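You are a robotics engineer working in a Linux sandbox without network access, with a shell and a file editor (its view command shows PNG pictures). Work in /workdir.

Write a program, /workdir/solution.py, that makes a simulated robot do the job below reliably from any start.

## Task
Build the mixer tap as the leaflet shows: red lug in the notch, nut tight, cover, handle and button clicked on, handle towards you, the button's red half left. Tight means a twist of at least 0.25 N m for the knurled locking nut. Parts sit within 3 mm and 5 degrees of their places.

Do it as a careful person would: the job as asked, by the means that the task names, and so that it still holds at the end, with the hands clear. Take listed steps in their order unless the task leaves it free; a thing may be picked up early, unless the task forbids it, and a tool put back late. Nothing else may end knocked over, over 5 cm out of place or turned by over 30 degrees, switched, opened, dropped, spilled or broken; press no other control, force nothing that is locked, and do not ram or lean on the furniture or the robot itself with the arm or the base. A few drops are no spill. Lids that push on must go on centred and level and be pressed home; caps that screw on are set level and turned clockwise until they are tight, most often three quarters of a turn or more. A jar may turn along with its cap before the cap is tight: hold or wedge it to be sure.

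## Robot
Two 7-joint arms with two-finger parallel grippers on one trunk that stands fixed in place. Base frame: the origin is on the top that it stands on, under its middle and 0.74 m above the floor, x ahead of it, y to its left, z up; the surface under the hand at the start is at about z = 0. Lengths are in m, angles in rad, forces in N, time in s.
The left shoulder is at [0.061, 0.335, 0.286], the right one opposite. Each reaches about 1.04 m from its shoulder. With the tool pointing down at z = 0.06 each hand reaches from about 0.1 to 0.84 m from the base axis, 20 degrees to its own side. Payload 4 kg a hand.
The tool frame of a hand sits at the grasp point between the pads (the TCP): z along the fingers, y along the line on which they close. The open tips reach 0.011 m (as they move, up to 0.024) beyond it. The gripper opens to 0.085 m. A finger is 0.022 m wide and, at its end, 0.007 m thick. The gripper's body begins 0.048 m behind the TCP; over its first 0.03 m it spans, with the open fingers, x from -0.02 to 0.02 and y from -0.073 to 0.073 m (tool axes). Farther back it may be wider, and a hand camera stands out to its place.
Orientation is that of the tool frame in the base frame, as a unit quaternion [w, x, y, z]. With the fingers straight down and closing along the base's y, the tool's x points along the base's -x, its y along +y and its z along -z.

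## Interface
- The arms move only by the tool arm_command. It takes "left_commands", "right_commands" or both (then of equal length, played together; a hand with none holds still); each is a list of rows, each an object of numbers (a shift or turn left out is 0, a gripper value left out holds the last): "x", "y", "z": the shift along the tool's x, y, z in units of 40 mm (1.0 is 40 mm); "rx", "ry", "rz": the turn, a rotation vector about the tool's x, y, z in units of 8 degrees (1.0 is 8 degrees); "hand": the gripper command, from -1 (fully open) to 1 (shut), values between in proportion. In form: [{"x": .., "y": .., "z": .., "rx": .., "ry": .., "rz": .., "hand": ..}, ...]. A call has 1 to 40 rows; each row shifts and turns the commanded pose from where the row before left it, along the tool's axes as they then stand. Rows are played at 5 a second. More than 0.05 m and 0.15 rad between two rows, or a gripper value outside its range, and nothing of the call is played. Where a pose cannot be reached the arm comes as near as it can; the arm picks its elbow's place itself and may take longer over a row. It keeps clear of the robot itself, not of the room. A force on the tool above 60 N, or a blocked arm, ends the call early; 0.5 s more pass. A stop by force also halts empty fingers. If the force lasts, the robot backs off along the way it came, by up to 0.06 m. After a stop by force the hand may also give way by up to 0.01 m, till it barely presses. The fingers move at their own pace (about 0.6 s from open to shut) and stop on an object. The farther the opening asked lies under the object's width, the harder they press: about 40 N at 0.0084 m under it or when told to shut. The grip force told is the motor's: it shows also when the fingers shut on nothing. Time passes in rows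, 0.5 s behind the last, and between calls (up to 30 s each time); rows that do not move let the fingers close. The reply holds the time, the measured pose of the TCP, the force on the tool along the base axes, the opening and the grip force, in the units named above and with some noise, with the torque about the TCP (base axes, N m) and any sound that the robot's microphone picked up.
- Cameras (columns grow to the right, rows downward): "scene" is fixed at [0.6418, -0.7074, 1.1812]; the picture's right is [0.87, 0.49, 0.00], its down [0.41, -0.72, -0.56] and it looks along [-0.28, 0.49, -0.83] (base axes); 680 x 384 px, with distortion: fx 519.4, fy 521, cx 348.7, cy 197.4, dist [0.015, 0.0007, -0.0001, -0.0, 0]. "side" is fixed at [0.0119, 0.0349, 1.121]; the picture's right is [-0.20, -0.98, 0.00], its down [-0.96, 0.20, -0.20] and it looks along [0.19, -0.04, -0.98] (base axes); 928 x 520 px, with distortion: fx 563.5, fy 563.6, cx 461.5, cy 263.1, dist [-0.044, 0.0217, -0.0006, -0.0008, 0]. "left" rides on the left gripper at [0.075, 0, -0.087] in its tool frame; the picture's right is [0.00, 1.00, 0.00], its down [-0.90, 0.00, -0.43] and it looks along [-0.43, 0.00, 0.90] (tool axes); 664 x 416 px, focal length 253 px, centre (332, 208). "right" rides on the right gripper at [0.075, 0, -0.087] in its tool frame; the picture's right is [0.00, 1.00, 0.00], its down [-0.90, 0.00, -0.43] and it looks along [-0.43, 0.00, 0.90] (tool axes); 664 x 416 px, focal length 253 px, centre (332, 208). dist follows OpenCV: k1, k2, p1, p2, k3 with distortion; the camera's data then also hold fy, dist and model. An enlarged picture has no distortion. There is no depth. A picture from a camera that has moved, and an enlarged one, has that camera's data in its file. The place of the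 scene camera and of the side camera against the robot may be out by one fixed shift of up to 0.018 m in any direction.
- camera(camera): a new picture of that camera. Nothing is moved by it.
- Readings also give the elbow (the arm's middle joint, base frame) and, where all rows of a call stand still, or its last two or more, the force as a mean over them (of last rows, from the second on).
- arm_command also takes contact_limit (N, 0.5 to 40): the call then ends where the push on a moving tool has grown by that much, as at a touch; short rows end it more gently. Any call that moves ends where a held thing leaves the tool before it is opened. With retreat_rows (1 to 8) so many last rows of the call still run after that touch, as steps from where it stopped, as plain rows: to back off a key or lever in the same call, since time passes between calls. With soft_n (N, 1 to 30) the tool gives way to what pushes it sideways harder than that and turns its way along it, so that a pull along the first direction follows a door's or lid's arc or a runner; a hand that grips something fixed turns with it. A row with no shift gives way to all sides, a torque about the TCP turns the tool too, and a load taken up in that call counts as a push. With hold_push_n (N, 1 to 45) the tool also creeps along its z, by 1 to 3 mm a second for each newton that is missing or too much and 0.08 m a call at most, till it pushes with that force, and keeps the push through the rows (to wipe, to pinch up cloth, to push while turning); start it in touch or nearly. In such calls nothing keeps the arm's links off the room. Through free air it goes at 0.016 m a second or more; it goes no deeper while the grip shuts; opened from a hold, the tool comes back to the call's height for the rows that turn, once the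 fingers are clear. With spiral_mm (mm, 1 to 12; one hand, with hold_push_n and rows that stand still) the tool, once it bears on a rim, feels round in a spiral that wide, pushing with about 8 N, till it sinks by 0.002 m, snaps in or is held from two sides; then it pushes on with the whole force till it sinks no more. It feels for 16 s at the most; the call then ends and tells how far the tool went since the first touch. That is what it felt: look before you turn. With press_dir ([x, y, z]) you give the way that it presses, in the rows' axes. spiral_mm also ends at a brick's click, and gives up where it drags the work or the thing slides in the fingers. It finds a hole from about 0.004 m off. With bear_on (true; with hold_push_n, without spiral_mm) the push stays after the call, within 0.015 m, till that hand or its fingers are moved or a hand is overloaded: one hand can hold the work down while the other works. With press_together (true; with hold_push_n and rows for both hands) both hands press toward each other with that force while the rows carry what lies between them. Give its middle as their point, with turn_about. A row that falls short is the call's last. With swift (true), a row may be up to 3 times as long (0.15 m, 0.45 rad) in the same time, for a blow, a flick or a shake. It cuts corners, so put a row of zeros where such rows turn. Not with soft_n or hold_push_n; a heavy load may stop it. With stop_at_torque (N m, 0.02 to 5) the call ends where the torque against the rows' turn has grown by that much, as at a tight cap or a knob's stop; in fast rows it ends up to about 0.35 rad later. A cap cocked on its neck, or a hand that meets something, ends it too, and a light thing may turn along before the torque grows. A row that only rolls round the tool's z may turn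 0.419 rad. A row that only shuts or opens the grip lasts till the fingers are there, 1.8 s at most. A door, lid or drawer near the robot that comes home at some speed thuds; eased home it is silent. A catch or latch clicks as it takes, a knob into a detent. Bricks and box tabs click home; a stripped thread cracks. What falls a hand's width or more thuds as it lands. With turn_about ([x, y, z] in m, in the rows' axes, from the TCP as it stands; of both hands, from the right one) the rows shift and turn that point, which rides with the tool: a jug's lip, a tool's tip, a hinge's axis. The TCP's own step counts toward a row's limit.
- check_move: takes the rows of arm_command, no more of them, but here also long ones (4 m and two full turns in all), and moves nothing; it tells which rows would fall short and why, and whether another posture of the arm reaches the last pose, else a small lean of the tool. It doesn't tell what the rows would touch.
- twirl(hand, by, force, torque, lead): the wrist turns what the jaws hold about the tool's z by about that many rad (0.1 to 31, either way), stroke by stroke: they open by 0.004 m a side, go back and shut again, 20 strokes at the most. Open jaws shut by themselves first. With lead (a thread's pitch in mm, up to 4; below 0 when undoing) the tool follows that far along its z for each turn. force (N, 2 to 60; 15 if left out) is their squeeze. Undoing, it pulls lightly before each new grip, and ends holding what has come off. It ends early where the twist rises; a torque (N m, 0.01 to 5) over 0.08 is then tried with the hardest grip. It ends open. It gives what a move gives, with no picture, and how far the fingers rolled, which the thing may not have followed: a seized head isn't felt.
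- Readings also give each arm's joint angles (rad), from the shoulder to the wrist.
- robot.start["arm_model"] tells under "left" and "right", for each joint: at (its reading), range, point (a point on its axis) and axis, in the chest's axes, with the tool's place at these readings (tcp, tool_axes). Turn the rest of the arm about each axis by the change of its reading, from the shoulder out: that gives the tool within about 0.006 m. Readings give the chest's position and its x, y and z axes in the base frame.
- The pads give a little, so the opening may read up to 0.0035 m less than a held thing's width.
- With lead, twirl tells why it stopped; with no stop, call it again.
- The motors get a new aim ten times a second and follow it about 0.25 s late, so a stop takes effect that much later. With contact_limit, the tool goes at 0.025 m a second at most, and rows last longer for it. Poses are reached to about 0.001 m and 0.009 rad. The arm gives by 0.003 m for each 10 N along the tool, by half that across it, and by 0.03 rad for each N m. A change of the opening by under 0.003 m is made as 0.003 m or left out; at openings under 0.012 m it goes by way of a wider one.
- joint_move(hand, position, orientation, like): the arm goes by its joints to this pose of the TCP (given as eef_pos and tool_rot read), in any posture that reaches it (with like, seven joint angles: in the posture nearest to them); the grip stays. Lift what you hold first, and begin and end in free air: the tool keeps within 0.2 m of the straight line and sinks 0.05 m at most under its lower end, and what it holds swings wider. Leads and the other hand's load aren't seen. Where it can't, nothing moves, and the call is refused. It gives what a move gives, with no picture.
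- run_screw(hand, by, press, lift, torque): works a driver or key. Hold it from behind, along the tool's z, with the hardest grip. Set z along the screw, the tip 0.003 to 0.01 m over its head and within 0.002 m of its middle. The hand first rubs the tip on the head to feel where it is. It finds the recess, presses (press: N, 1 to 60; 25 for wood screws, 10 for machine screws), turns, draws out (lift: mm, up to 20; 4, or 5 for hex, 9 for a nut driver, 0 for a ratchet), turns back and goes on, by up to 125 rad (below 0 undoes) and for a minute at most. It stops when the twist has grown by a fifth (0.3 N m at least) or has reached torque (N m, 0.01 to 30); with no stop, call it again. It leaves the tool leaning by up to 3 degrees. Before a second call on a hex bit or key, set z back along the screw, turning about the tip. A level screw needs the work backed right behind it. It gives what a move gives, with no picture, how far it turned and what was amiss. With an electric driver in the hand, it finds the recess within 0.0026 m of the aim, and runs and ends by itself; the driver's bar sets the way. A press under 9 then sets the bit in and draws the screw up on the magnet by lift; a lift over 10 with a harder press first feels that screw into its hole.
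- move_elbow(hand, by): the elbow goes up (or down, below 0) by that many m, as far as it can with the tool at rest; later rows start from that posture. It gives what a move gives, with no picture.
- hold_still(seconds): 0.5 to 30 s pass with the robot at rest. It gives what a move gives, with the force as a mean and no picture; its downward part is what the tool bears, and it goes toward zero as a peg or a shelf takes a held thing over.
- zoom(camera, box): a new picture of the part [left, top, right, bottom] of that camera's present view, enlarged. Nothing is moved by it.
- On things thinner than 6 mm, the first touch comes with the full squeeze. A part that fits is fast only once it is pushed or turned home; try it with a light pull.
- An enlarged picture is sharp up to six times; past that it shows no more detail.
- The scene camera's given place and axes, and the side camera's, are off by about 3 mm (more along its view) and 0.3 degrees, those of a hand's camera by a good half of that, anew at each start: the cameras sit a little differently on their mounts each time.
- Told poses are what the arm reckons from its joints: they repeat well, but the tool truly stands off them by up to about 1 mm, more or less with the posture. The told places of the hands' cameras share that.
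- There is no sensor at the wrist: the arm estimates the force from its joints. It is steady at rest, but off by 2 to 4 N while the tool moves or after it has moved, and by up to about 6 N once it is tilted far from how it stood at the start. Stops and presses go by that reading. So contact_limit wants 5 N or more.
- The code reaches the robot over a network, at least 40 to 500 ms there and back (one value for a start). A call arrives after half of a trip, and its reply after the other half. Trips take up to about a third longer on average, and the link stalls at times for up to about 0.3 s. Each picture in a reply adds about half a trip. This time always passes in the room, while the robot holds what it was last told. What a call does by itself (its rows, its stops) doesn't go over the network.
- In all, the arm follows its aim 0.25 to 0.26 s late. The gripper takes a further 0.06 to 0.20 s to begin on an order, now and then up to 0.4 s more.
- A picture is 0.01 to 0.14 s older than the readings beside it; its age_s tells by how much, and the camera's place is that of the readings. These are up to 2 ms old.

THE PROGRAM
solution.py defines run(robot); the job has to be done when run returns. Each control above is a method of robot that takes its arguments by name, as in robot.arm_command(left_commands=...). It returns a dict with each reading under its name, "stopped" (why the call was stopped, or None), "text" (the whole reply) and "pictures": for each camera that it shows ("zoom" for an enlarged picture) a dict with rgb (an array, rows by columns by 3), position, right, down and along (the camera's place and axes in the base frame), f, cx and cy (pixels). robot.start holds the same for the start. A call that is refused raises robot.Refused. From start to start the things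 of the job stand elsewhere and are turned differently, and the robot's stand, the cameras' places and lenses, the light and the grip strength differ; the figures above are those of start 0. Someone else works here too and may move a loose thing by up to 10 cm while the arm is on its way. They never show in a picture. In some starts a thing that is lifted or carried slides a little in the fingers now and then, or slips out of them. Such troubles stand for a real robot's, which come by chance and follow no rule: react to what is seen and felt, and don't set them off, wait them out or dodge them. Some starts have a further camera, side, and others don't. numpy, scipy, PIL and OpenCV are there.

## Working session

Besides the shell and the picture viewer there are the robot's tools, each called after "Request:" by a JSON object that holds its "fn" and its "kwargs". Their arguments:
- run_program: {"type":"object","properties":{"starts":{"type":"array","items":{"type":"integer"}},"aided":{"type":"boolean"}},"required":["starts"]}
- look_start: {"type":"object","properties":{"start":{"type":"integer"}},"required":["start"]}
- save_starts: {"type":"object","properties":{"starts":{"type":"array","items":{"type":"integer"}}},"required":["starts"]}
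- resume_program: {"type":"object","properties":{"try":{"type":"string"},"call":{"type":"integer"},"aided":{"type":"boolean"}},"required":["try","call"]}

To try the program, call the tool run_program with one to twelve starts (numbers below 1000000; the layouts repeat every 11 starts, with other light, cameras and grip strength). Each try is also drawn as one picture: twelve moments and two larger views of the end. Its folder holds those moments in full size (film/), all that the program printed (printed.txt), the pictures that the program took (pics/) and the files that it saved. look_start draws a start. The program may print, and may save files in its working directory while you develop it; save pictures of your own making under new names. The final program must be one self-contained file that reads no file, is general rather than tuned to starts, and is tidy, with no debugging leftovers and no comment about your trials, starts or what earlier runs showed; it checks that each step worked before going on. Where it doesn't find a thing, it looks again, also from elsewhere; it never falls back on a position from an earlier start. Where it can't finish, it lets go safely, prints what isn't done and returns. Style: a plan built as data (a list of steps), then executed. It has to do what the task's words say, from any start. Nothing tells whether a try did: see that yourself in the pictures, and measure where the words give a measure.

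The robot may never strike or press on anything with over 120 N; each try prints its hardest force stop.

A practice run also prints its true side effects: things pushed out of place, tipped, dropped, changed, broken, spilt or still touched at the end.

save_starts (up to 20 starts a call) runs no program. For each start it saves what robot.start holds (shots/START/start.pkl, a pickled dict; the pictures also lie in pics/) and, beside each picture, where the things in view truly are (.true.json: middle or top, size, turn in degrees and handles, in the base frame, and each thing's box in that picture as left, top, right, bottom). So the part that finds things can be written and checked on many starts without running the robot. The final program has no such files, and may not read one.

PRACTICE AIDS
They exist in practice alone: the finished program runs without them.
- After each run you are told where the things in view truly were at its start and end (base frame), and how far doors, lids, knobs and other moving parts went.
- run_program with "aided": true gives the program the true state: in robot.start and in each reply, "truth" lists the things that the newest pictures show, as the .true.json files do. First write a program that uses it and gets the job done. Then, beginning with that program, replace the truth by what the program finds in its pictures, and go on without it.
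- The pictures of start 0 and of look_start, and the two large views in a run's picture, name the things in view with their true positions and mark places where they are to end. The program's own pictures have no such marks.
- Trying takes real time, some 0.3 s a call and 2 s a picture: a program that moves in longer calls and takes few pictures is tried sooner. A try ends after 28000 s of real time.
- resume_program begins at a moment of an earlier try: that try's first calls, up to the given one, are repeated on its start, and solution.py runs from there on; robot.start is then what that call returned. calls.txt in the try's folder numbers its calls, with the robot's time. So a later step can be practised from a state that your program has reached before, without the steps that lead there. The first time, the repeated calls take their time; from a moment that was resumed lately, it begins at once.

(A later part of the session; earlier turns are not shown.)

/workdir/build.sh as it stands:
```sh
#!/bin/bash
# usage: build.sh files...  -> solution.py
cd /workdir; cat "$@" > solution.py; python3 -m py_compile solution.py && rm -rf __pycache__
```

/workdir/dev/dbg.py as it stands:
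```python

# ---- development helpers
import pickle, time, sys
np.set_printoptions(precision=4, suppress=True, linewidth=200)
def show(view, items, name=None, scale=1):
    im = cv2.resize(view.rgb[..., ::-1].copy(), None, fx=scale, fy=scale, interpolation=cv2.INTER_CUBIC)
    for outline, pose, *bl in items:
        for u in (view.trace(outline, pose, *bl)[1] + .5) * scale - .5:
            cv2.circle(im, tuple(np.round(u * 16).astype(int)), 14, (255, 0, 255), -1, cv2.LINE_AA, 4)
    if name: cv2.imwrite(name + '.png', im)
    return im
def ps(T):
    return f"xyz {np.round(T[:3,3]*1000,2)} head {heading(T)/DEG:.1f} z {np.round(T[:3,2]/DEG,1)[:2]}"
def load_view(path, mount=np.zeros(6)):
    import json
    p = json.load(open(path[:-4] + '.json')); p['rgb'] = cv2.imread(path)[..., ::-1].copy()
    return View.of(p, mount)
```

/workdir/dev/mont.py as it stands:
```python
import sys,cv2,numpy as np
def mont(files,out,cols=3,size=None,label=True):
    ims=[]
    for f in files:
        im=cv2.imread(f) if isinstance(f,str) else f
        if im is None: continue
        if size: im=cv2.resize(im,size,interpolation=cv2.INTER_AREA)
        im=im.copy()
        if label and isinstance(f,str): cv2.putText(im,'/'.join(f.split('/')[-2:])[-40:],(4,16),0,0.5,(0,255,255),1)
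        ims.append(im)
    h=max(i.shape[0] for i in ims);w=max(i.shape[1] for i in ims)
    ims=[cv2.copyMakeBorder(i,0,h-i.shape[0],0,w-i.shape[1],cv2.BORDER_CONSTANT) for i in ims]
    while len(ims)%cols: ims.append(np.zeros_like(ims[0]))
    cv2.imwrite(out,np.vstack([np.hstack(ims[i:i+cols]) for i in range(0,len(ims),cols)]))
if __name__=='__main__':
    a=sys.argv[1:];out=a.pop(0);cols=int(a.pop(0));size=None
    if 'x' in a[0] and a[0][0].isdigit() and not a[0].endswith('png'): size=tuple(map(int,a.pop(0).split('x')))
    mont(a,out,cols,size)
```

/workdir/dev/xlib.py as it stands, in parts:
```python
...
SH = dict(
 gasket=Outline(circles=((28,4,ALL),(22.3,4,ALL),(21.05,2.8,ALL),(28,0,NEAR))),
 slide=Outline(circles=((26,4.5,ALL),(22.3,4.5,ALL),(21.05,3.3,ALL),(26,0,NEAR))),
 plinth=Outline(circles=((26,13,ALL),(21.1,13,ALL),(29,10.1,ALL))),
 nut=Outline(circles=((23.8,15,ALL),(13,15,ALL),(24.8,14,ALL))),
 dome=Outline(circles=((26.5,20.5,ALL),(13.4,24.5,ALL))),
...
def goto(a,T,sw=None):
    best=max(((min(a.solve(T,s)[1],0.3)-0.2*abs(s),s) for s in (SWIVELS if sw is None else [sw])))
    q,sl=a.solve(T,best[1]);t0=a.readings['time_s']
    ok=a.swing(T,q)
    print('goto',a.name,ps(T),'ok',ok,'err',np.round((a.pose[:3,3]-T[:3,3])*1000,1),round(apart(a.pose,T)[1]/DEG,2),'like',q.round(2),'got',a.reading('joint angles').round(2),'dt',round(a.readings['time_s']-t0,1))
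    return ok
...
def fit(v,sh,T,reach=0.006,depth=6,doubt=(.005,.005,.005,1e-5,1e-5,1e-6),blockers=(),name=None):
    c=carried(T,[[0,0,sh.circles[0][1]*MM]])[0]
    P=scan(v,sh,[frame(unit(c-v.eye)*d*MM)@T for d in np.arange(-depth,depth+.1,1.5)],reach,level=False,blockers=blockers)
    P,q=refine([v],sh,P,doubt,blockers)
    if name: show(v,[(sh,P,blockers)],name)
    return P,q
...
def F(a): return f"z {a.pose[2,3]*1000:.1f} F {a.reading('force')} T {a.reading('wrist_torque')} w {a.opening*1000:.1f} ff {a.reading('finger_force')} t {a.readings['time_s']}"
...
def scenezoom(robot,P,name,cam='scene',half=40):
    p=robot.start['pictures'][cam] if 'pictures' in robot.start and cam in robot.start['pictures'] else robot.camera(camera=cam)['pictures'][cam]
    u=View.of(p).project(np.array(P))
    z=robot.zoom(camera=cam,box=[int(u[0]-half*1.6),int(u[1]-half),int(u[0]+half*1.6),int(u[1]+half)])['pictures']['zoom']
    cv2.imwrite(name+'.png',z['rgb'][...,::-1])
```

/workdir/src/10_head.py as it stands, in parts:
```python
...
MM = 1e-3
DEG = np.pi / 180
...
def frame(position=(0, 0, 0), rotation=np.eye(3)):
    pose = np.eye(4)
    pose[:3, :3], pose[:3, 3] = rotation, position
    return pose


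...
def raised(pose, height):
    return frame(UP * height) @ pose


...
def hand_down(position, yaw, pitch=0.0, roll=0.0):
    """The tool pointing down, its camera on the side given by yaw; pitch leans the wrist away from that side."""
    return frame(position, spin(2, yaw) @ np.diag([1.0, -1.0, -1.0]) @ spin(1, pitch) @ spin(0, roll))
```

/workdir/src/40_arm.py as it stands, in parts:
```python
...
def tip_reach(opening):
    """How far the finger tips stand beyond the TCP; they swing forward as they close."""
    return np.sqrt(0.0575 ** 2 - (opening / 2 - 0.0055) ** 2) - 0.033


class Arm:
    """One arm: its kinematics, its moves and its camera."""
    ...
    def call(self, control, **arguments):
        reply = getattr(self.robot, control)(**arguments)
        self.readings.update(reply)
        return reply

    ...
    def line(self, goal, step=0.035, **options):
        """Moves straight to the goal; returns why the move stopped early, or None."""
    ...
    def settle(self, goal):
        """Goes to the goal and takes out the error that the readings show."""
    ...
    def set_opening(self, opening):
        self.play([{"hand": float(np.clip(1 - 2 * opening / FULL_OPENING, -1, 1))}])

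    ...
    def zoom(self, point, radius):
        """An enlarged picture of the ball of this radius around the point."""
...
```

View /workdir/my/m.png

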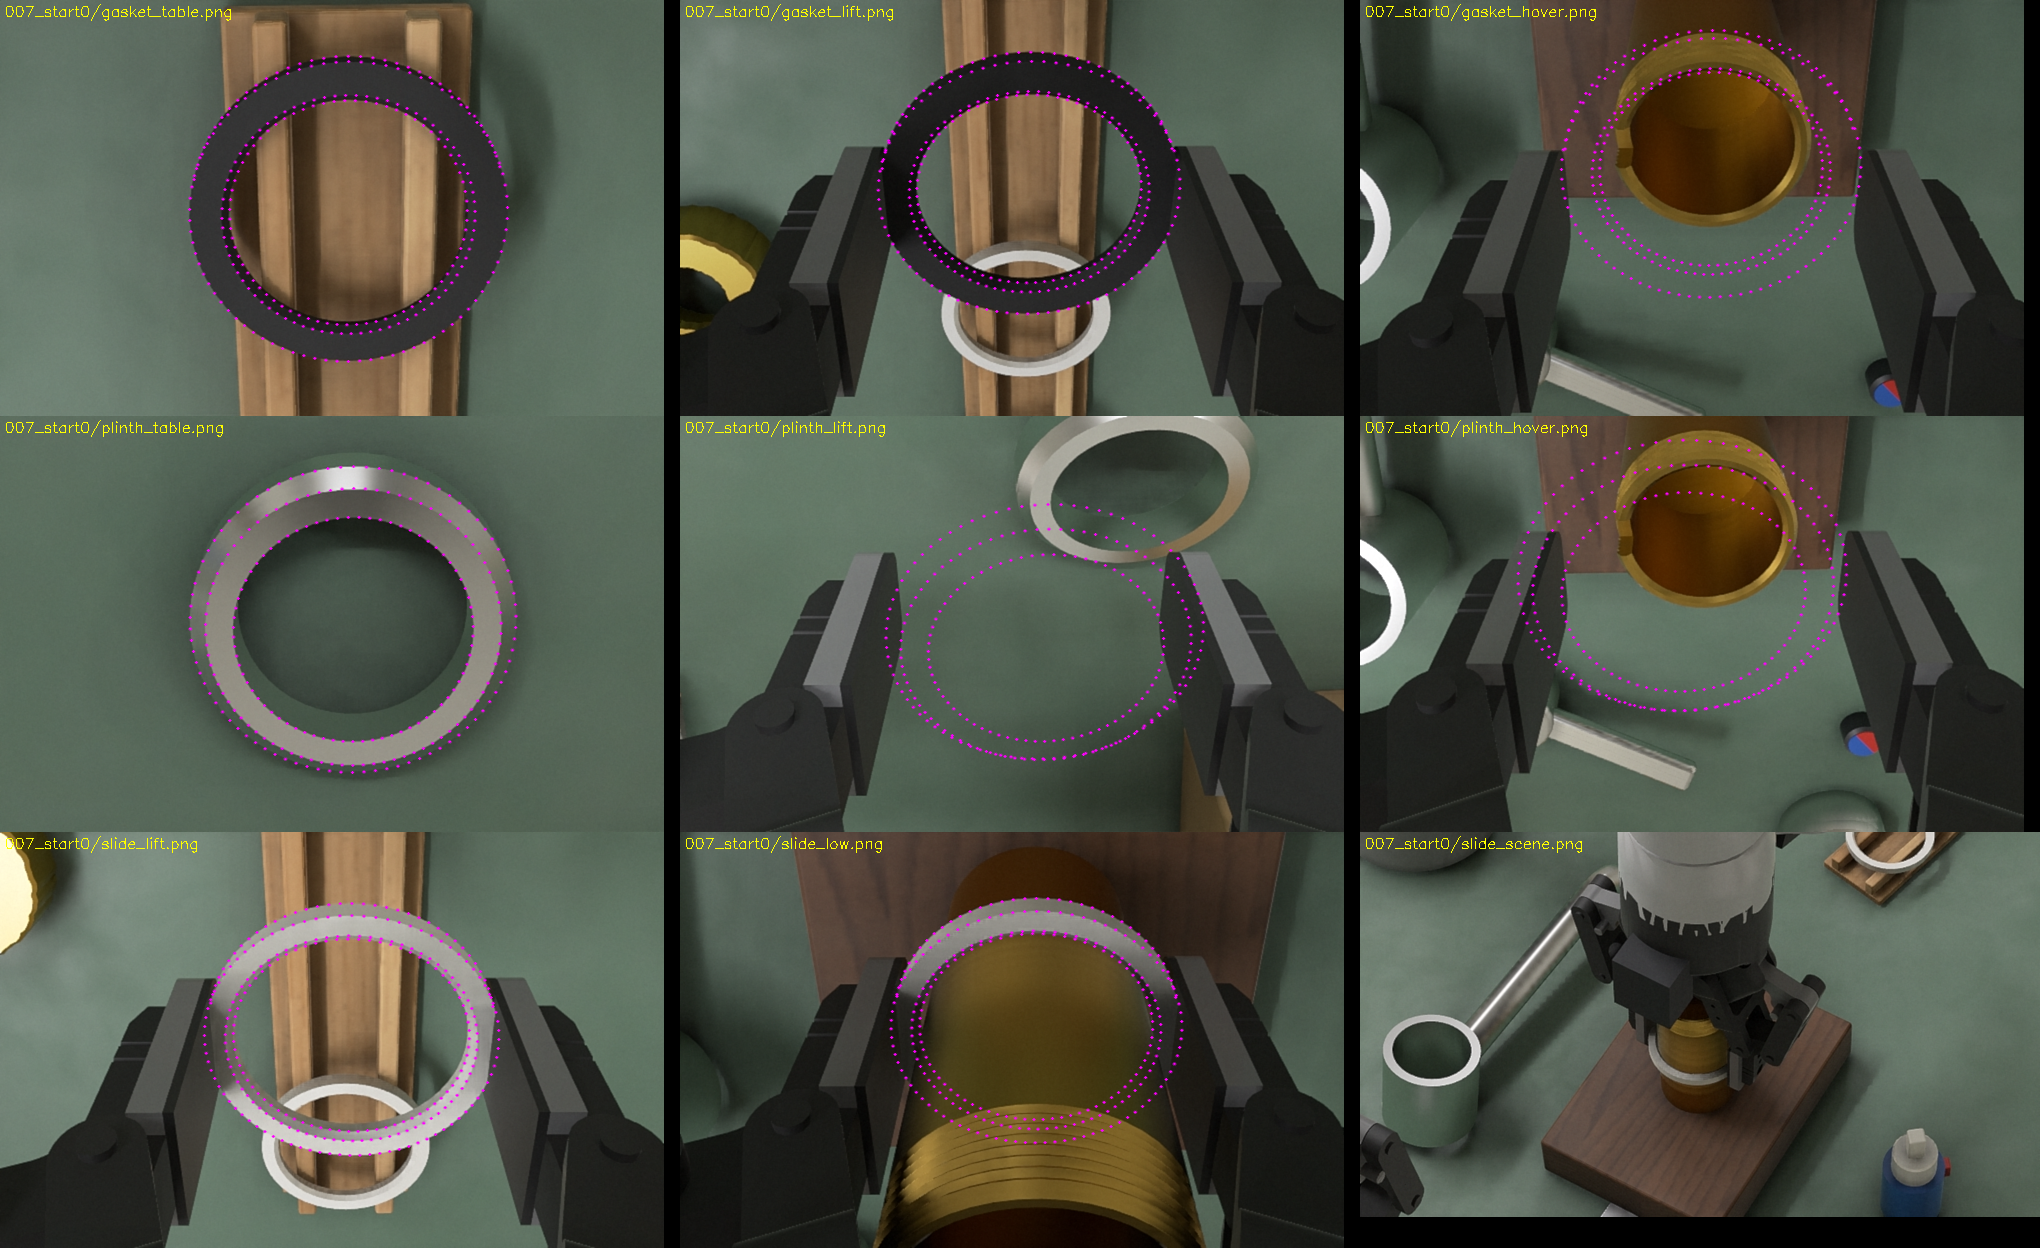

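```bash
cd /workdir; cut -c1-220 runs/007_start0/calls.txt | sed -n 20,75p; ls runs/007_start0/film runs/007_start0/pics | head -60
```

```text
20 87.0 s arm_command
21 98.1 s joint_move
22 100.4 s joint_move
23 100.6 s zoom
24 102.1 s arm_command
25 103.5 s arm_command
26 104.4 s arm_command
27 105.3 s arm_command
28 106.2 s arm_command
29 108.2 s arm_command
30 109.1 s arm_command
31 110.0 s arm_command
32 110.9 s arm_command
33 111.9 s arm_command
34 113.0 s arm_command
35 114.1 s arm_command
36 114.3 s zoom
37 116.3 s arm_command
38 120.5 s joint_move
39 121.9 s arm_command
40 122.8 s arm_command
41 123.0 s zoom
42 124.2 s arm_command
43 125.1 s arm_command
44 126.0 s arm_command
45 127.0 s arm_command
46 129.3 s arm_command
47 132.0 s arm_command
48 132.2 s zoom
49 132.7 s zoom
50 134.1 s arm_command
51 135.8 s arm_command
52 136.0 s zoom
53 137.4 s arm_command
54 154.1 s joint_move
55 156.2 s joint_move
56 156.4 s zoom
57 157.7 s arm_command
58 158.8 s arm_command
59 160.8 s arm_command
60 161.7 s arm_command
61 162.6 s arm_command
62 163.6 s arm_command
63 164.5 s arm_command
64 166.0 s arm_command
65 167.3 s arm_command
66 167.5 s zoom
67 168.5 s arm_command
68 185.1 s joint_move
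69 186.4 s arm_command
70 187.5 s arm_command
71 187.8 s zoom
72 188.9 s arm_command
73 189.8 s arm_command
74 190.8 s arm_command
75 191.7 s arm_command
runs/007_start0/film:
00_0s.png
01_27s.png
02_50s.png
03_81s.png
04_98s.png
05_109s.png
06_123s.png
07_137s.png
08_163s.png
09_207s.png
10_231s.png
11_245s.png

runs/007_start0/pics:
000_left.json
000_left.png
000_right.json
000_right.png
000_scene.json
000_scene.png
000_side.json
000_side.png
002_zoom.json
002_zoom.png
005_zoom.json
005_zoom.png
007_zoom.json
007_zoom.png
010_zoom.json
010_zoom.png
018_zoom.json
018_zoom.png
020_zoom.json
020_zoom.png
024_zoom.json
024_zoom.png
026_zoom.json
026_zoom.png
032_zoom.json
032_zoom.png
047_zoom.json
047_zoom.png
054_zoom.json
054_zoom.png
062_zoom.json
062_zoom.png
063_zoom.json
063_zoom.png
066_zoom.json
066_zoom.png
072_zoom.json
072_zoom.png
083_zoom.json
083_zoom.png
089_zoom.json
089_zoom.png
097_zoom.json
097_zoom.png
098_zoom.json
```

View /workdir/runs/007_start0/film.png

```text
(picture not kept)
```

```bash
cd /workdir; cat > dev/x2.py <<'EOF'
def tr(a,name):
    return [ (np.round(np.array(t.get('middle',t.get('top')))*1000,1).tolist()) for t in a.readings.get('truth',[]) if name in t['name']]
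def run(robot):
    rd=dict(robot.start);L=Arm(robot,'left',rd);R=Arm(robot,'right',rd)
    print(rd['truth'][0])
    goto(R,hand_down([0.3,-0.45,0.35],180*DEG))
    a=L
    # plinth
    P=frame([0.454,0.182,0]);yaw=180*DEG
    for k,(tipz,sq) in enumerate(((0.002,0.004),(0.001,0.012),(0.002,0.004),(0.004,0.004))):
        T=hand_down(P[:3,3]+[0,0,0.12],yaw);goto(a,T)
        v=a.zoom(P[:3,3]+[0,0,.013],0.07);P,q=fit(v,SH['plinth'],P,reach=0.04,depth=0,doubt=(.005,.005,1e-4,1e-5,1e-5,1e-6))
        P[2,3]=0;print(ps(P),q)
        a.set_opening(0.074)
        G=hand_down((P@[0,0,tipz+tip_reach(0.058),1])[:3],yaw)
        a.line(raised(G,0.02));print(a.line(G,contact_limit=10),F(a));a.settle(G)
        a.set_opening(0.058-sq);print('closed',F(a))
        show(a.zoom(P[:3,3]+[0,0,.01],0.045),[],f'pl{k}_0')
        for j in range(1,4):
            print(a.line(raised(G,0.006*j)),F(a))
        show(a.zoom(P[:3,3]+[0,0,.028],0.045),[],f'pl{k}_1');scenezoom(robot,P[:3,3]+[0,0,.02],f'pl{k}_2')
        a.call('hold_still',seconds=4);print(F(a))
        a.line(raised(G,0.002));a.set_opening(0.074);a.line(raised(G,0.05))
    a.line(raised(a.aim,0.1))
    P=frame([0.3,0.277,0.014]);yaw=77*DEG
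    goto(a,hand_down(P[:3,3]+[0,0,0.12],yaw))
    v=a.zoom(P[:3,3]+[0,0,.004],0.04);P,q=fit(v,SH['gasket'],P);print(ps(P),q)
    a.set_opening(0.07)
    G=hand_down((P@[0,0,-0.004+tip_reach(0.056),1])[:3],yaw)
    a.line(raised(G,0.02));a.settle(G)
    for w in (58,54,51,48,45,40):
        a.set_opening(w*MM);a.call('hold_still',seconds=0.5);print(w,F(a))
        show(a.zoom(P[:3,3]+[0,0,.004],0.04),[(SH['gasket'],P)],f'ga{w}')
    a.set_opening(0.07);show(a.zoom(P[:3,3]+[0,0,.004],0.04),[(SH['gasket'],P)],f'ga_open')
    a.line(raised(G,0.1))
EOF
./build.sh src/10_head.py src/20_vision.py src/40_arm.py dev/dbg.py dev/xlib.py dev/x2.py
```

```text
(no output)
```

Request:
{"fn": "run_program", "kwargs": {"starts": [0], "aided": true}}

```text
start 0: the program ran to its end; ended at 158 s after 108 calls; force stops 0; side effects: none; picture: runs/008_start0/film.png
truly, at the start (base frame, m): base gasket middle [0.3, 0.277, 0.016], turned -103.0 degrees; plinth ring middle [0.454, 0.182, 0.007], turned -124.0 degrees; slide ring middle [0.281, 0.193, 0.016], turned -103.0 degrees; swivel spout middle [0.135, -0.094, 0.025], turned 175.0 degrees; slide ring middle [0.262, 0.109, 0.016], turned -103.0 degrees; valve cartridge middle [0.385, -0.094, 0.036], turned 128.0 degrees; knurled locking nut middle [0.179, 0.221, 0.008], turned -7.0 degrees; dome cover middle [0.334, -0.371, 0.012], turned 140.0 degrees; tap handle middle [0.205, -0.274, 0.017], turned 72.0 degrees; hot and cold button middle [0.342, -0.294, 0.006], turned -140.0 degrees; tap carton middle [0.63, 0.37, 0.035], turned -86.0 degrees; mixer tap leaflet middle [0.596, -0.152, 0.133], turned -97.0 degrees; ring rest middle [0.281, 0.193, 0.007], turned -103.0 degrees
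truly, at the end (base frame, m): base gasket middle [0.303, 0.275, 0.016], turned -103.0 degrees; plinth ring middle [0.455, 0.189, 0.007], turned -120.0 degrees; slide ring middle [0.281, 0.193, 0.016], turned -103.0 degrees; swivel spout middle [0.135, -0.094, 0.025], turned 175.0 degrees; slide ring middle [0.262, 0.109, 0.016], turned -103.0 degrees; valve cartridge middle [0.385, -0.094, 0.036], turned 128.0 degrees; knurled locking nut middle [0.179, 0.221, 0.008], turned -7.0 degrees; dome cover middle [0.334, -0.371, 0.012], turned 140.0 degrees; tap handle middle [0.205, -0.274, 0.017], turned 72.0 degrees; hot and cold button middle [0.342, -0.294, 0.006], turned -140.0 degrees; ring rest middle [0.281, 0.193, 0.007], turned -103.0 degrees; prop block middle [0.225, -0.423, 0.017], turned -90.0 degrees; tap carton middle [0.63, 0.37, 0.035], turned -86.0 degrees
-1.5 -2. ] T [ 0.2  -0.14  0.17] w 74.1 ff 0.1 t 58.7
closed z 20.3 F [-0.4  0.2 -1.8] T [-0.03 -0.09  0.11] w 56.0 ff 36.8 t 63.7
None z 26.5 F [-0.3 -0.6 -2.6] T [ 0.13 -0.11  0.06] w 56.0 ff 36.2 t 65.0
None z 32.7 F [-1.5  0.3 -1.9] T [-0.04 -0.23  0.03] w 56.0 ff 36.8 t 65.9
None z 38.8 F [-2.5  0.2 -1.3] T [ 0.04 -0.4   0.08] w 56.0 ff 36.6 t 66.8
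z 38.6 F [-2.5  0.2 -1.4] T [ 0.03 -0.41  0.07] w 56.0 ff 37.1 t 72.3
goto left xyz [456.3 185.6 120. ] head 180.0 z [0. 0.] ok True err [-0.   0.3  1. ] 0.26 like [0.35 0.5  0.   1.87 0.   0.77 2.79] got [ 0.31  0.5  -0.05  1.87  0.04  0.77  2.76] dt 1.3
xyz [456.6  187.93   0.  ] head 0.0 z [0. 0.] 0.887809705877627
None z 21.7 F [ 0.7 -2.4  1.6] T [0.36 0.14 0.22] w 74.3 ff 0.1 t 81.2
closed z 21.4 F [-1.9 -1.1  0.8] T [ 0.17 -0.15  0.11] w 56.0 ff 19.8 t 86.2
None z 27.0 F [-0.8 -0.8 -1. ] T [ 0.11 -0.01  0.15] w 56.0 ff 19.4 t 87.5
None z 33.6 F [-0.8 -1.3 -1.9] T [ 0.19 -0.03  0.11] w 56.0 ff 19.4 t 88.4
None z 39.5 F [ 0.4 -1.2 -1.3] T [0.19 0.2  0.11] w 56.0 ff 19.7 t 89.3
z 39.3 F [ 0.4 -1.2 -1.4] T [0.19 0.2  0.11] w 56.0 ff 19.1 t 94.8
goto left xyz [456.6  187.93 120.  ] head 180.0 z [0. 0.] ok True err [0.6 0.2 0.3] 0.43 like [0.34 0.5  0.   1.87 0.   0.77 2.8 ] got [ 0.3   0.5  -0.06  1.86  0.03  0.78  2.77] dt 1.5
xyz [457.05 189.54   0.  ] head 0.0 z [0. 0.] 0.8859808840593687
None z 23.2 F [ 0.1  1.3 -0.8] T [-0.08 -0.06  0.11] w 74.3 ff 0.1 t 103.7
closed z 24.3 F [-0.4 -0.9 -0.5] T [ 0.09 -0.04  0.17] w 56.0 ff 19.0 t 108.5
None z 29.6 F [ 1.2  0.4 -1.1] T [-0.06  0.19  0.15] w 56.0 ff 19.3 t 109.8
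None z 35.4 F [ 0.1 -1.7 -1.3] T [0.29 0.   0.13] w 56.0 ff 19.0 t 110.7
None z 41.4 F [ 0.4 -1.4 -1.6] T [0.22 0.03 0.04] w 56.0 ff 19.3 t 111.6
z 41.2 F [ 0.3 -1.3 -1.6] T [0.21 0.02 0.04] w 56.0 ff 19.1 t 117.1
goto left xyz [300. 277. 134.] head 77.0 z [0. 0.] ok True err [0.1 0.  0. ] 0.24 like [ 0.22  0.16  0.    2.38  0.    0.61 -1.56] got [ 0.24  0.16  0.04  2.38 -0.01  0.61 -1.53] dt 13.2
xyz [302.14 272.49  14.23] head -0.0 z [-0.  0.] 0.8601858345840188
58 z 29.9 F [-2.3 -1.7 -0.2] T [ 0.25 -0.42  0.15] w 58.4 ff 0.1 t 141.0
54 z 29.9 F [-2.4 -0.8  0.6] T [ 0.16 -0.45  0.17] w 54.5 ff 0.1 t 143.7
51 z 29.9 F [-2.4 -1.   0.7] T [ 0.17 -0.45  0.18] w 51.7 ff 0.8 t 146.8
48 z 29.9 F [-2.7 -0.5  0.6] T [ 0.12 -0.47  0.14] w 48.0 ff 0.9 t 149.5
45 z 30.0 F [-2.7 -0.5  0.2] T [ 0.13 -0.5   0.14] w 45.2 ff 0.4 t 152.2
40 z 30.3 F [-1.6  0.   1.1] T [ 0.07 -0.36  0.14] w 39.6 ff 1.4 t 154.9
```

```bash
cd /workdir; R=runs/008_start0; head -30 $R/printed.txt | cut -c1-260; python3 dev/mont.py my/m.png 3 $R/pl0_0.png $R/pl0_1.png $R/pl0_2.png $R/ga58.png $R/ga54.png $R/ga51.png $R/ga45.png $R/ga40.png $R/ga_open.png
```

```text
{'name': 'base gasket', 'centre': [0.3, 0.277, 0.016], 'size': [0.054, 0.054, 0.004], 'yaw': -103.0, 'tilt': 0, 'foot_top_z': [0.014, 0.018]}
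goto right xyz [ 300. -450.  350.] head 180.0 z [0. 0.] ok True err [0.2 0.5 0. ] 0.26 like [-0.46 -0.1  -0.    1.82 -0.    1.43 -2.68] got [-0.39 -0.11  0.07  1.82  0.    1.42 -2.68] dt 15.5
goto left xyz [454. 182. 120.] head 180.0 z [0. 0.] ok True err [0.2 0.2 0. ] 0.16 like [0.36 0.5  0.   1.87 0.   0.77 2.78] got [ 0.31  0.5  -0.06  1.87  0.04  0.77  2.74] dt 16.4
xyz [455.86 183.93   0.  ] head 0.0 z [ 0. -0.] 0.8742143890085244
None z 21.0 F [-0.9 -2.8  0.9] T [ 0.39 -0.15  0.09] w 74.3 ff 0.2 t 36.3
closed z 21.2 F [-0.1 -3.9 -1.1] T [ 0.44 -0.07  0.1 ] w 56.8 ff 19.1 t 41.4
None z 27.2 F [ 0.  -2.2 -2.7] T [0.2  0.01 0.07] w 56.8 ff 19.0 t 42.7
None z 33.3 F [-1.4 -1.2 -3.3] T [ 0.09 -0.14  0.11] w 56.8 ff 18.3 t 43.6
None z 39.5 F [-0.5 -2.1 -4.4] T [0.24 0.04 0.14] w 56.8 ff 19.0 t 44.5
z 39.4 F [-0.5 -2.1 -4.3] T [0.22 0.05 0.15] w 56.8 ff 19.1 t 50.0
goto left xyz [455.86 183.93 120.  ] head 180.0 z [0. 0.] ok True err [ 0.2 -0.1  0.1] 0.16 like [0.35 0.5  0.   1.87 0.   0.77 2.79] got [ 0.31  0.5  -0.05  1.87  0.04  0.77  2.75] dt 1.4
xyz [456.3 185.6   0. ] head 0.0 z [ 0. -0.] 0.8760671803240236
None z 20.0 F [-0.9 -1.5 -2. ] T [ 0.2  -0.14  0.17] w 74.1 ff 0.1 t 58.7
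closed z 20.3 F [-0.4  0.2 -1.8] T [-0.03 -0.09  0.11] w 56.0 ff 36.8 t 63.7
None z 26.5 F [-0.3 -0.6 -2.6] T [ 0.13 -0.11  0.06] w 56.0 ff 36.2 t 65.0
None z 32.7 F [-1.5  0.3 -1.9] T [-0.04 -0.23  0.03] w 56.0 ff 36.8 t 65.9
None z 38.8 F [-2.5  0.2 -1.3] T [ 0.04 -0.4   0.08] w 56.0 ff 36.6 t 66.8
z 38.6 F [-2.5  0.2 -1.4] T [ 0.03 -0.41  0.07] w 56.0 ff 37.1 t 72.3
goto left xyz [456.3 185.6 120. ] head 180.0 z [0. 0.] ok True err [-0.   0.3  1. ] 0.26 like [0.35 0.5  0.   1.87 0.   0.77 2.79] got [ 0.31  0.5  -0.05  1.87  0.04  0.77  2.76] dt 1.3
xyz [456.6  187.93   0.  ] head 0.0 z [0. 0.] 0.887809705877627
None z 21.7 F [ 0.7 -2.4  1.6] T [0.36 0.14 0.22] w 74.3 ff 0.1 t 81.2
closed z 21.4 F [-1.9 -1.1  0.8] T [ 0.17 -0.15  0.11] w 56.0 ff 19.8 t 86.2
None z 27.0 F [-0.8 -0.8 -1. ] T [ 0.11 -0.01  0.15] w 56.0 ff 19.4 t 87.5
None z 33.6 F [-0.8 -1.3 -1.9] T [ 0.19 -0.03  0.11] w 56.0 ff 19.4 t 88.4
None z 39.5 F [ 0.4 -1.2 -1.3] T [0.19 0.2  0.11] w 56.0 ff 19.7 t 89.3
z 39.3 F [ 0.4 -1.2 -1.4] T [0.19 0.2  0.11] w 56.0 ff 19.1 t 94.8
goto left xyz [456.6  187.93 120.  ] head 180.0 z [0. 0.] ok True err [0.6 0.2 0.3] 0.43 like [0.34 0.5  0.   1.87 0.   0.77 2.8 ] got [ 0.3   0.5  -0.06  1.86  0.03  0.78  2.77] dt 1.5
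xyz [457.05 189.54   0.  ] head 0.0 z [0. 0.] 0.8859808840593687
None z 23.2 F [ 0.1  1.3 -0.8] T [-0.08 -0.06  0.11] w 74.3 ff 0.1 t 103.7
closed z 24.3 F [-0.4 -0.9 -0.5] T [ 0.09 -0.04  0.17] w 56.0 ff 19.0 t 108.5
```

View /workdir/my/m.png

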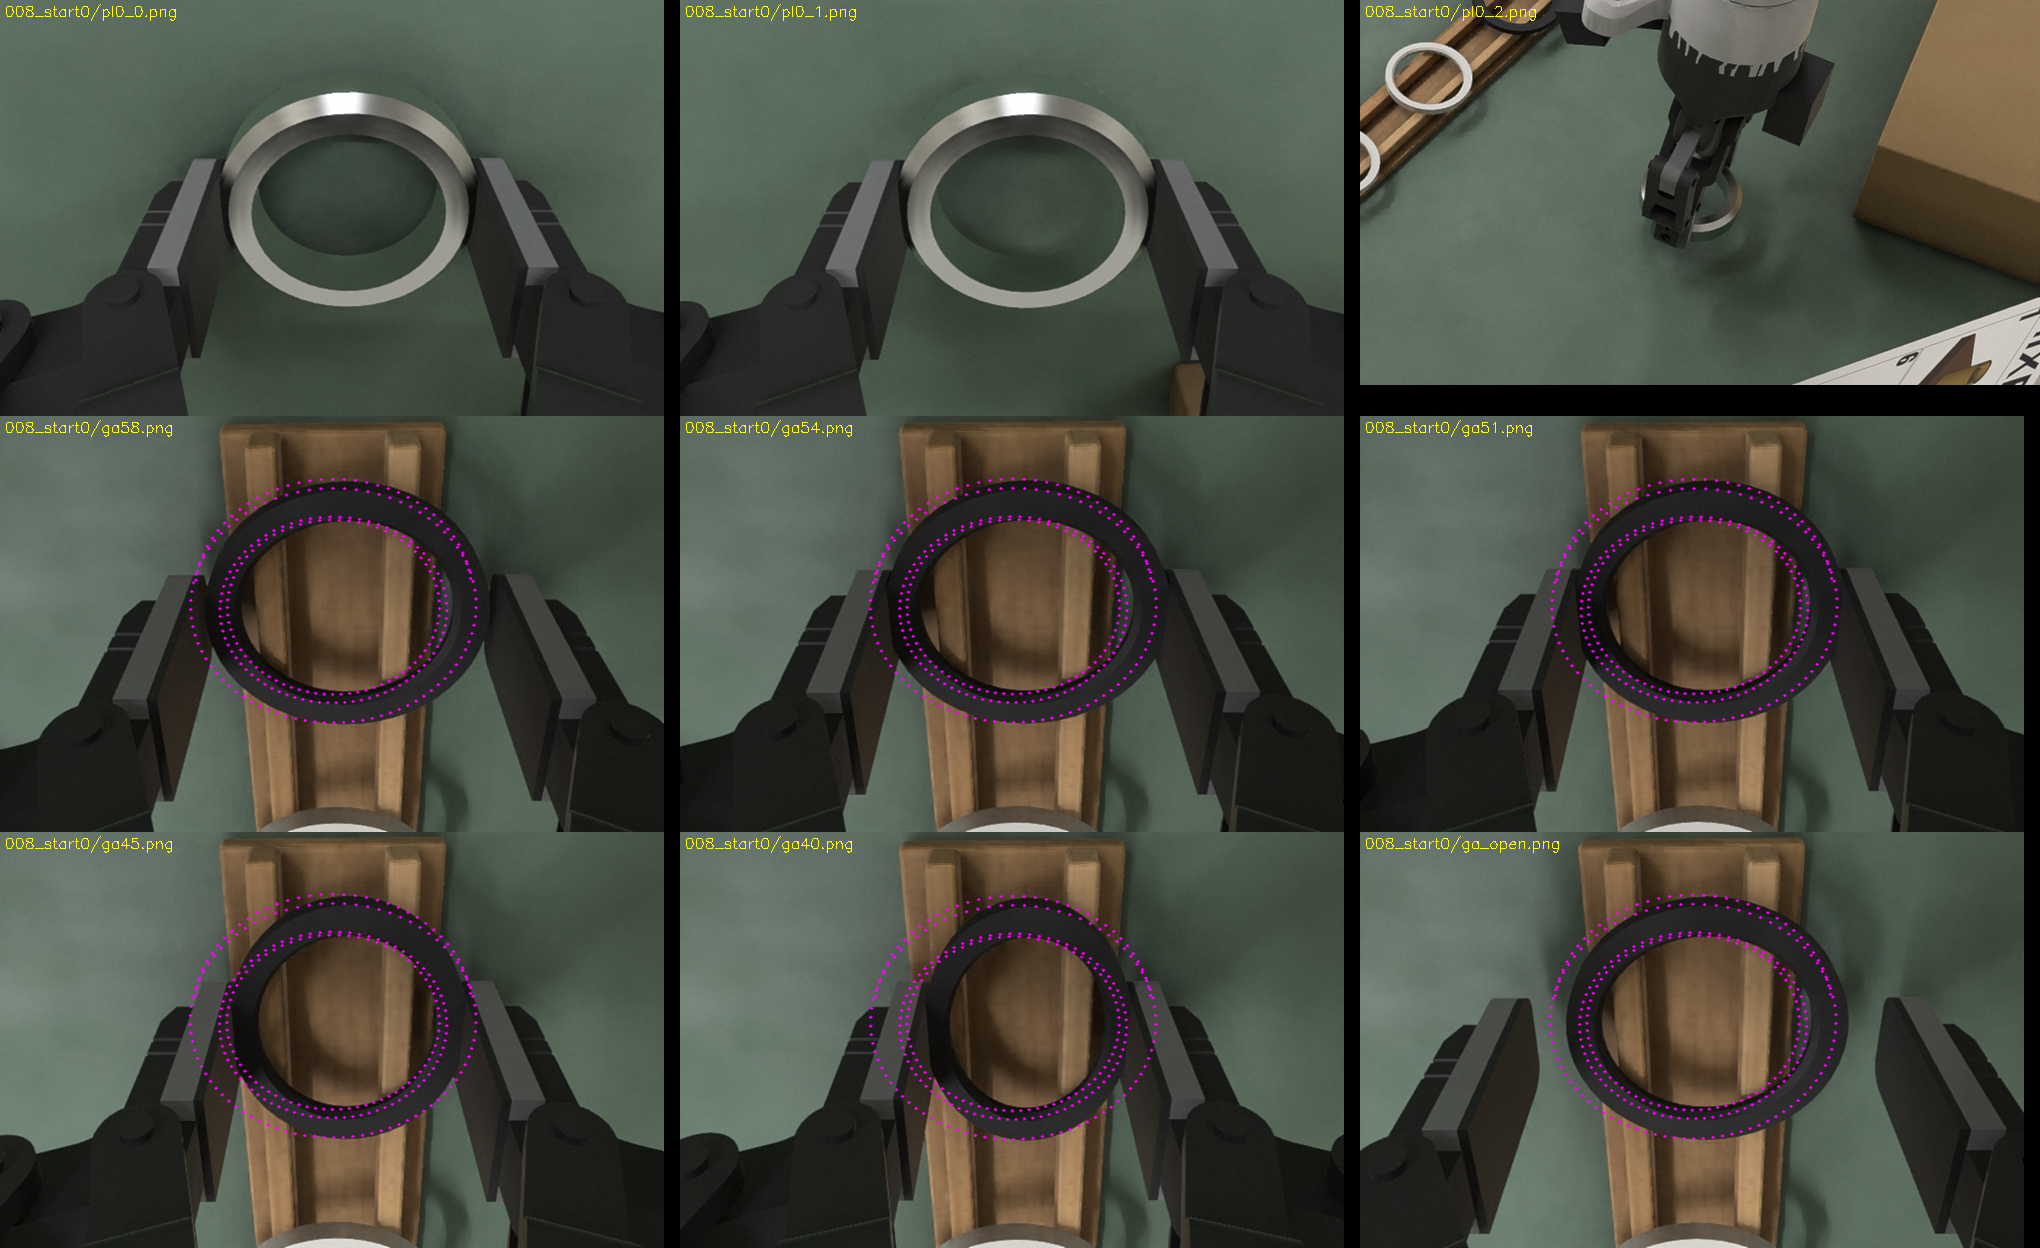

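```bash
cd /workdir; cat dev/geo.py | head -60; python3 - <<'EOF'
import pickle
for r in ('005','006'):
    v=pickle.load(open(f'runs/{r}_start0/views.pkl','rb'))
    print(r,type(v),list(v.keys()) if isinstance(v,dict) else len(v))
    if isinstance(v,dict):
        k=list(v)[0];print(type(v[k]), v[k].keys() if isinstance(v[k],dict) else len(v[k]))
EOF
```

```text
import numpy as np, cv2, pickle
from scipy.spatial.transform import Rotation as Rot
from scipy.optimize import least_squares, minimize
np.set_printoptions(precision=4,suppress=True,linewidth=160)
class V:
    def __init__(s,p,dc=(0,0,0),dr=(0,0,0)):
        s.raw=p;s.rgb=p['rgb'];s.f=p['f'];s.c=np.array([p['cx'],p['cy']])
        R=np.array([p['right'],p['down'],p['along']]).T
        u,_,vt=np.linalg.svd(R);s.R0=u@vt;s.p0=np.array(p['position'])
        s.set(dc,dr)
        g=cv2.GaussianBlur(np.sqrt(s.rgb.astype(np.float32)+4),(0,0),1.0)
        s.g=g
        s.gx=cv2.Sobel(g,cv2.CV_32F,1,0,ksize=3)/8;s.gy=cv2.Sobel(g,cv2.CV_32F,0,1,ksize=3)/8
    def set(s,dc,dr):
        s.pos=s.p0+s.R0@np.array(dc);s.R=s.R0@Rot.from_rotvec(dr).as_matrix()
    def proj(s,P):
        d=(np.asarray(P)-s.pos)@s.R
        return s.c+s.f*d[...,:2]/d[...,2:]
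    def hit(s,u,z):
        d=s.R@np.append((np.array(u)-s.c)/s.f,1);return s.pos+d*(z-s.pos[2])/d[2]
def samp(im,uv):
    uv=uv.astype(np.float32);sh=uv.shape[:-1];uv=uv.reshape(-1,sh[-1],2)
    return cv2.remap(im,uv[...,0],uv[...,1],cv2.INTER_LINEAR,borderMode=cv2.BORDER_CONSTANT).reshape(sh+im.shape[2:])
def circle(c,r,n=120):
    a=np.linspace(0,2*np.pi,n,endpoint=False)
    return np.array(c)+r*np.stack([np.cos(a),np.sin(a),0*a],-1)
def normals(uv):
    t=np.roll(uv,-1,-2)-np.roll(uv,1,-2);t/=np.linalg.norm(t,axis=-1,keepdims=True)
    return np.stack([t[...,1],-t[...,0]],-1)
def energy(v,c,r):
    uv=v.proj(circle(c,r,180));n=normals(uv)
    g=samp(v.gx,uv[None])[0]*n[:,:1]+samp(v.gy,uv[None])[0]*n[:,1:]
    return np.minimum(np.linalg.norm(g,axis=1),0.5).mean()
def edges(v,P,L):
    uv=v.proj(P);n=normals(uv);t=np.arange(-L,L+.01,0.5)
    S=uv[:,None]+t[None,:,None]*n[:,None]
    g=np.linalg.norm(samp(v.gx,S)*n[:,None,:1]+samp(v.gy,S)*n[:,None,1:],axis=-1)
    k=np.clip(g.argmax(1),1,len(t)-2);i=np.arange(len(k))
    a,b,c=g[i,k-1],g[i,k],g[i,k+1]
    d=np.clip(0.5*(a-c)/np.minimum(a-2*b+c,-1e-9),-1,1)
    return uv+(t[k]+0.5*d)[:,None]*n,n,b*(b>=a)*(b>=c)
def draw(v,circs,out=None,scale=1):
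    im=cv2.resize(v.rgb[...,::-1].copy(),None,fx=scale,fy=scale,interpolation=cv2.INTER_CUBIC)
    for c,r in circs:
        for u in (v.proj(circle(c,r,60))+.5)*scale-.5: cv2.circle(im,tuple(np.round(u*16).astype(int)),12,(255,0,255),-1,cv2.LINE_AA,4)
    if out: cv2.imwrite(out,im)
    return im
005 <class 'dict'> ['body_y0', 'body_y1', 'body_y2', 'body_y3', 'body_y4', 'body_y5', 'body_y6', 'body_side0', 'body_side1', 'spout_top', 'cart_side', 'dome_side', 'button_side', 'handle_side', 'handle_pin', 'nut_side', 'plinth_side', 'gasket_side', 'slide_side', 'scene240', 'scene250']
<class 'dict'> dict_keys(['position', 'right', 'down', 'along', 'f', 'cx', 'cy', 'age_s', 'rgb', 'tool_p', 'tool_R', 'arm', 'q'])
006 <class 'dict'> ['button_0', 'button_1', 'button_2', 'button_3', 'button_4', 'button_5', 'button_6', 'button_7', 'button_8', 'button_9', 'button_10', 'button_11', 'dome_0', 'dome_1', 'dome_2', 'dome_3', 'dome_4', 'handle_0', 'handle_1', 'handle_2', 'body_0', 'body_1', 'body_2', 'body_3', 'body_4', 'bodyb_0', 'bodyb_1', 'bodyb_2', 'bodyb_3', 'bodyb_4', 'cart_0', 'cart_1', 'cart_2', 'cart_3', 'cart_4', 'spout_0', 'spout_1', 'slide_0', 'slide_1', 'slide_2', 'slide_3', 'slide_4', 'plinth_0', 'plinth_1', 'plinth_2', 'plinth_3', 'plinth_4', 'gasket_0', 'gasket_1', 'gasket_2', 'gasket_3', 'gasket_4', 'nut_0', 'nut_1', 'nut_2', 'nut_3', 'nut_4']
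<class 'dict'> dict_keys(['position', 'right', 'down', 'along', 'f', 'cx', 'cy', 'age_s', 'rgb', 'tool_p', 'tool_R', 'arm', 'q'])
```

```bash
cd /workdir; cat > dev/lib.py <<'EOF'
import os
_src=''.join(open('/workdir/'+f).read() for f in os.environ.get('SRC','src/10_head.py src/20_vision.py src/40_arm.py dev/dbg.py dev/xlib.py').split())
exec(compile(_src,'lib','exec'))
EOF
python3 - <<'EOF'
import sys;sys.path.insert(0,'dev')
from lib import *
from mont import mont
A=pickle.load(open('runs/005_start0/views.pkl','rb'));B=pickle.load(open('runs/006_start0/views.pkl','rb'));A.update(B)
ims=[]
for k in 'spout_top spout_0 spout_1 handle_0 handle_1 handle_2 handle_side cart_0 cart_1 cart_side button_0 body_0'.split():
    im=A[k]['rgb'][...,::-1].copy();cv2.putText(im,k,(4,16),0,.6,(0,255,255),1);ims.append(im)
mont(ims,'my/m.png',3)
print(np.load('my/cal0.npy'))
EOF
```

```text
[-0.0009 -0.0007  0.0011  0.0001  0.0014  0.0004]
```

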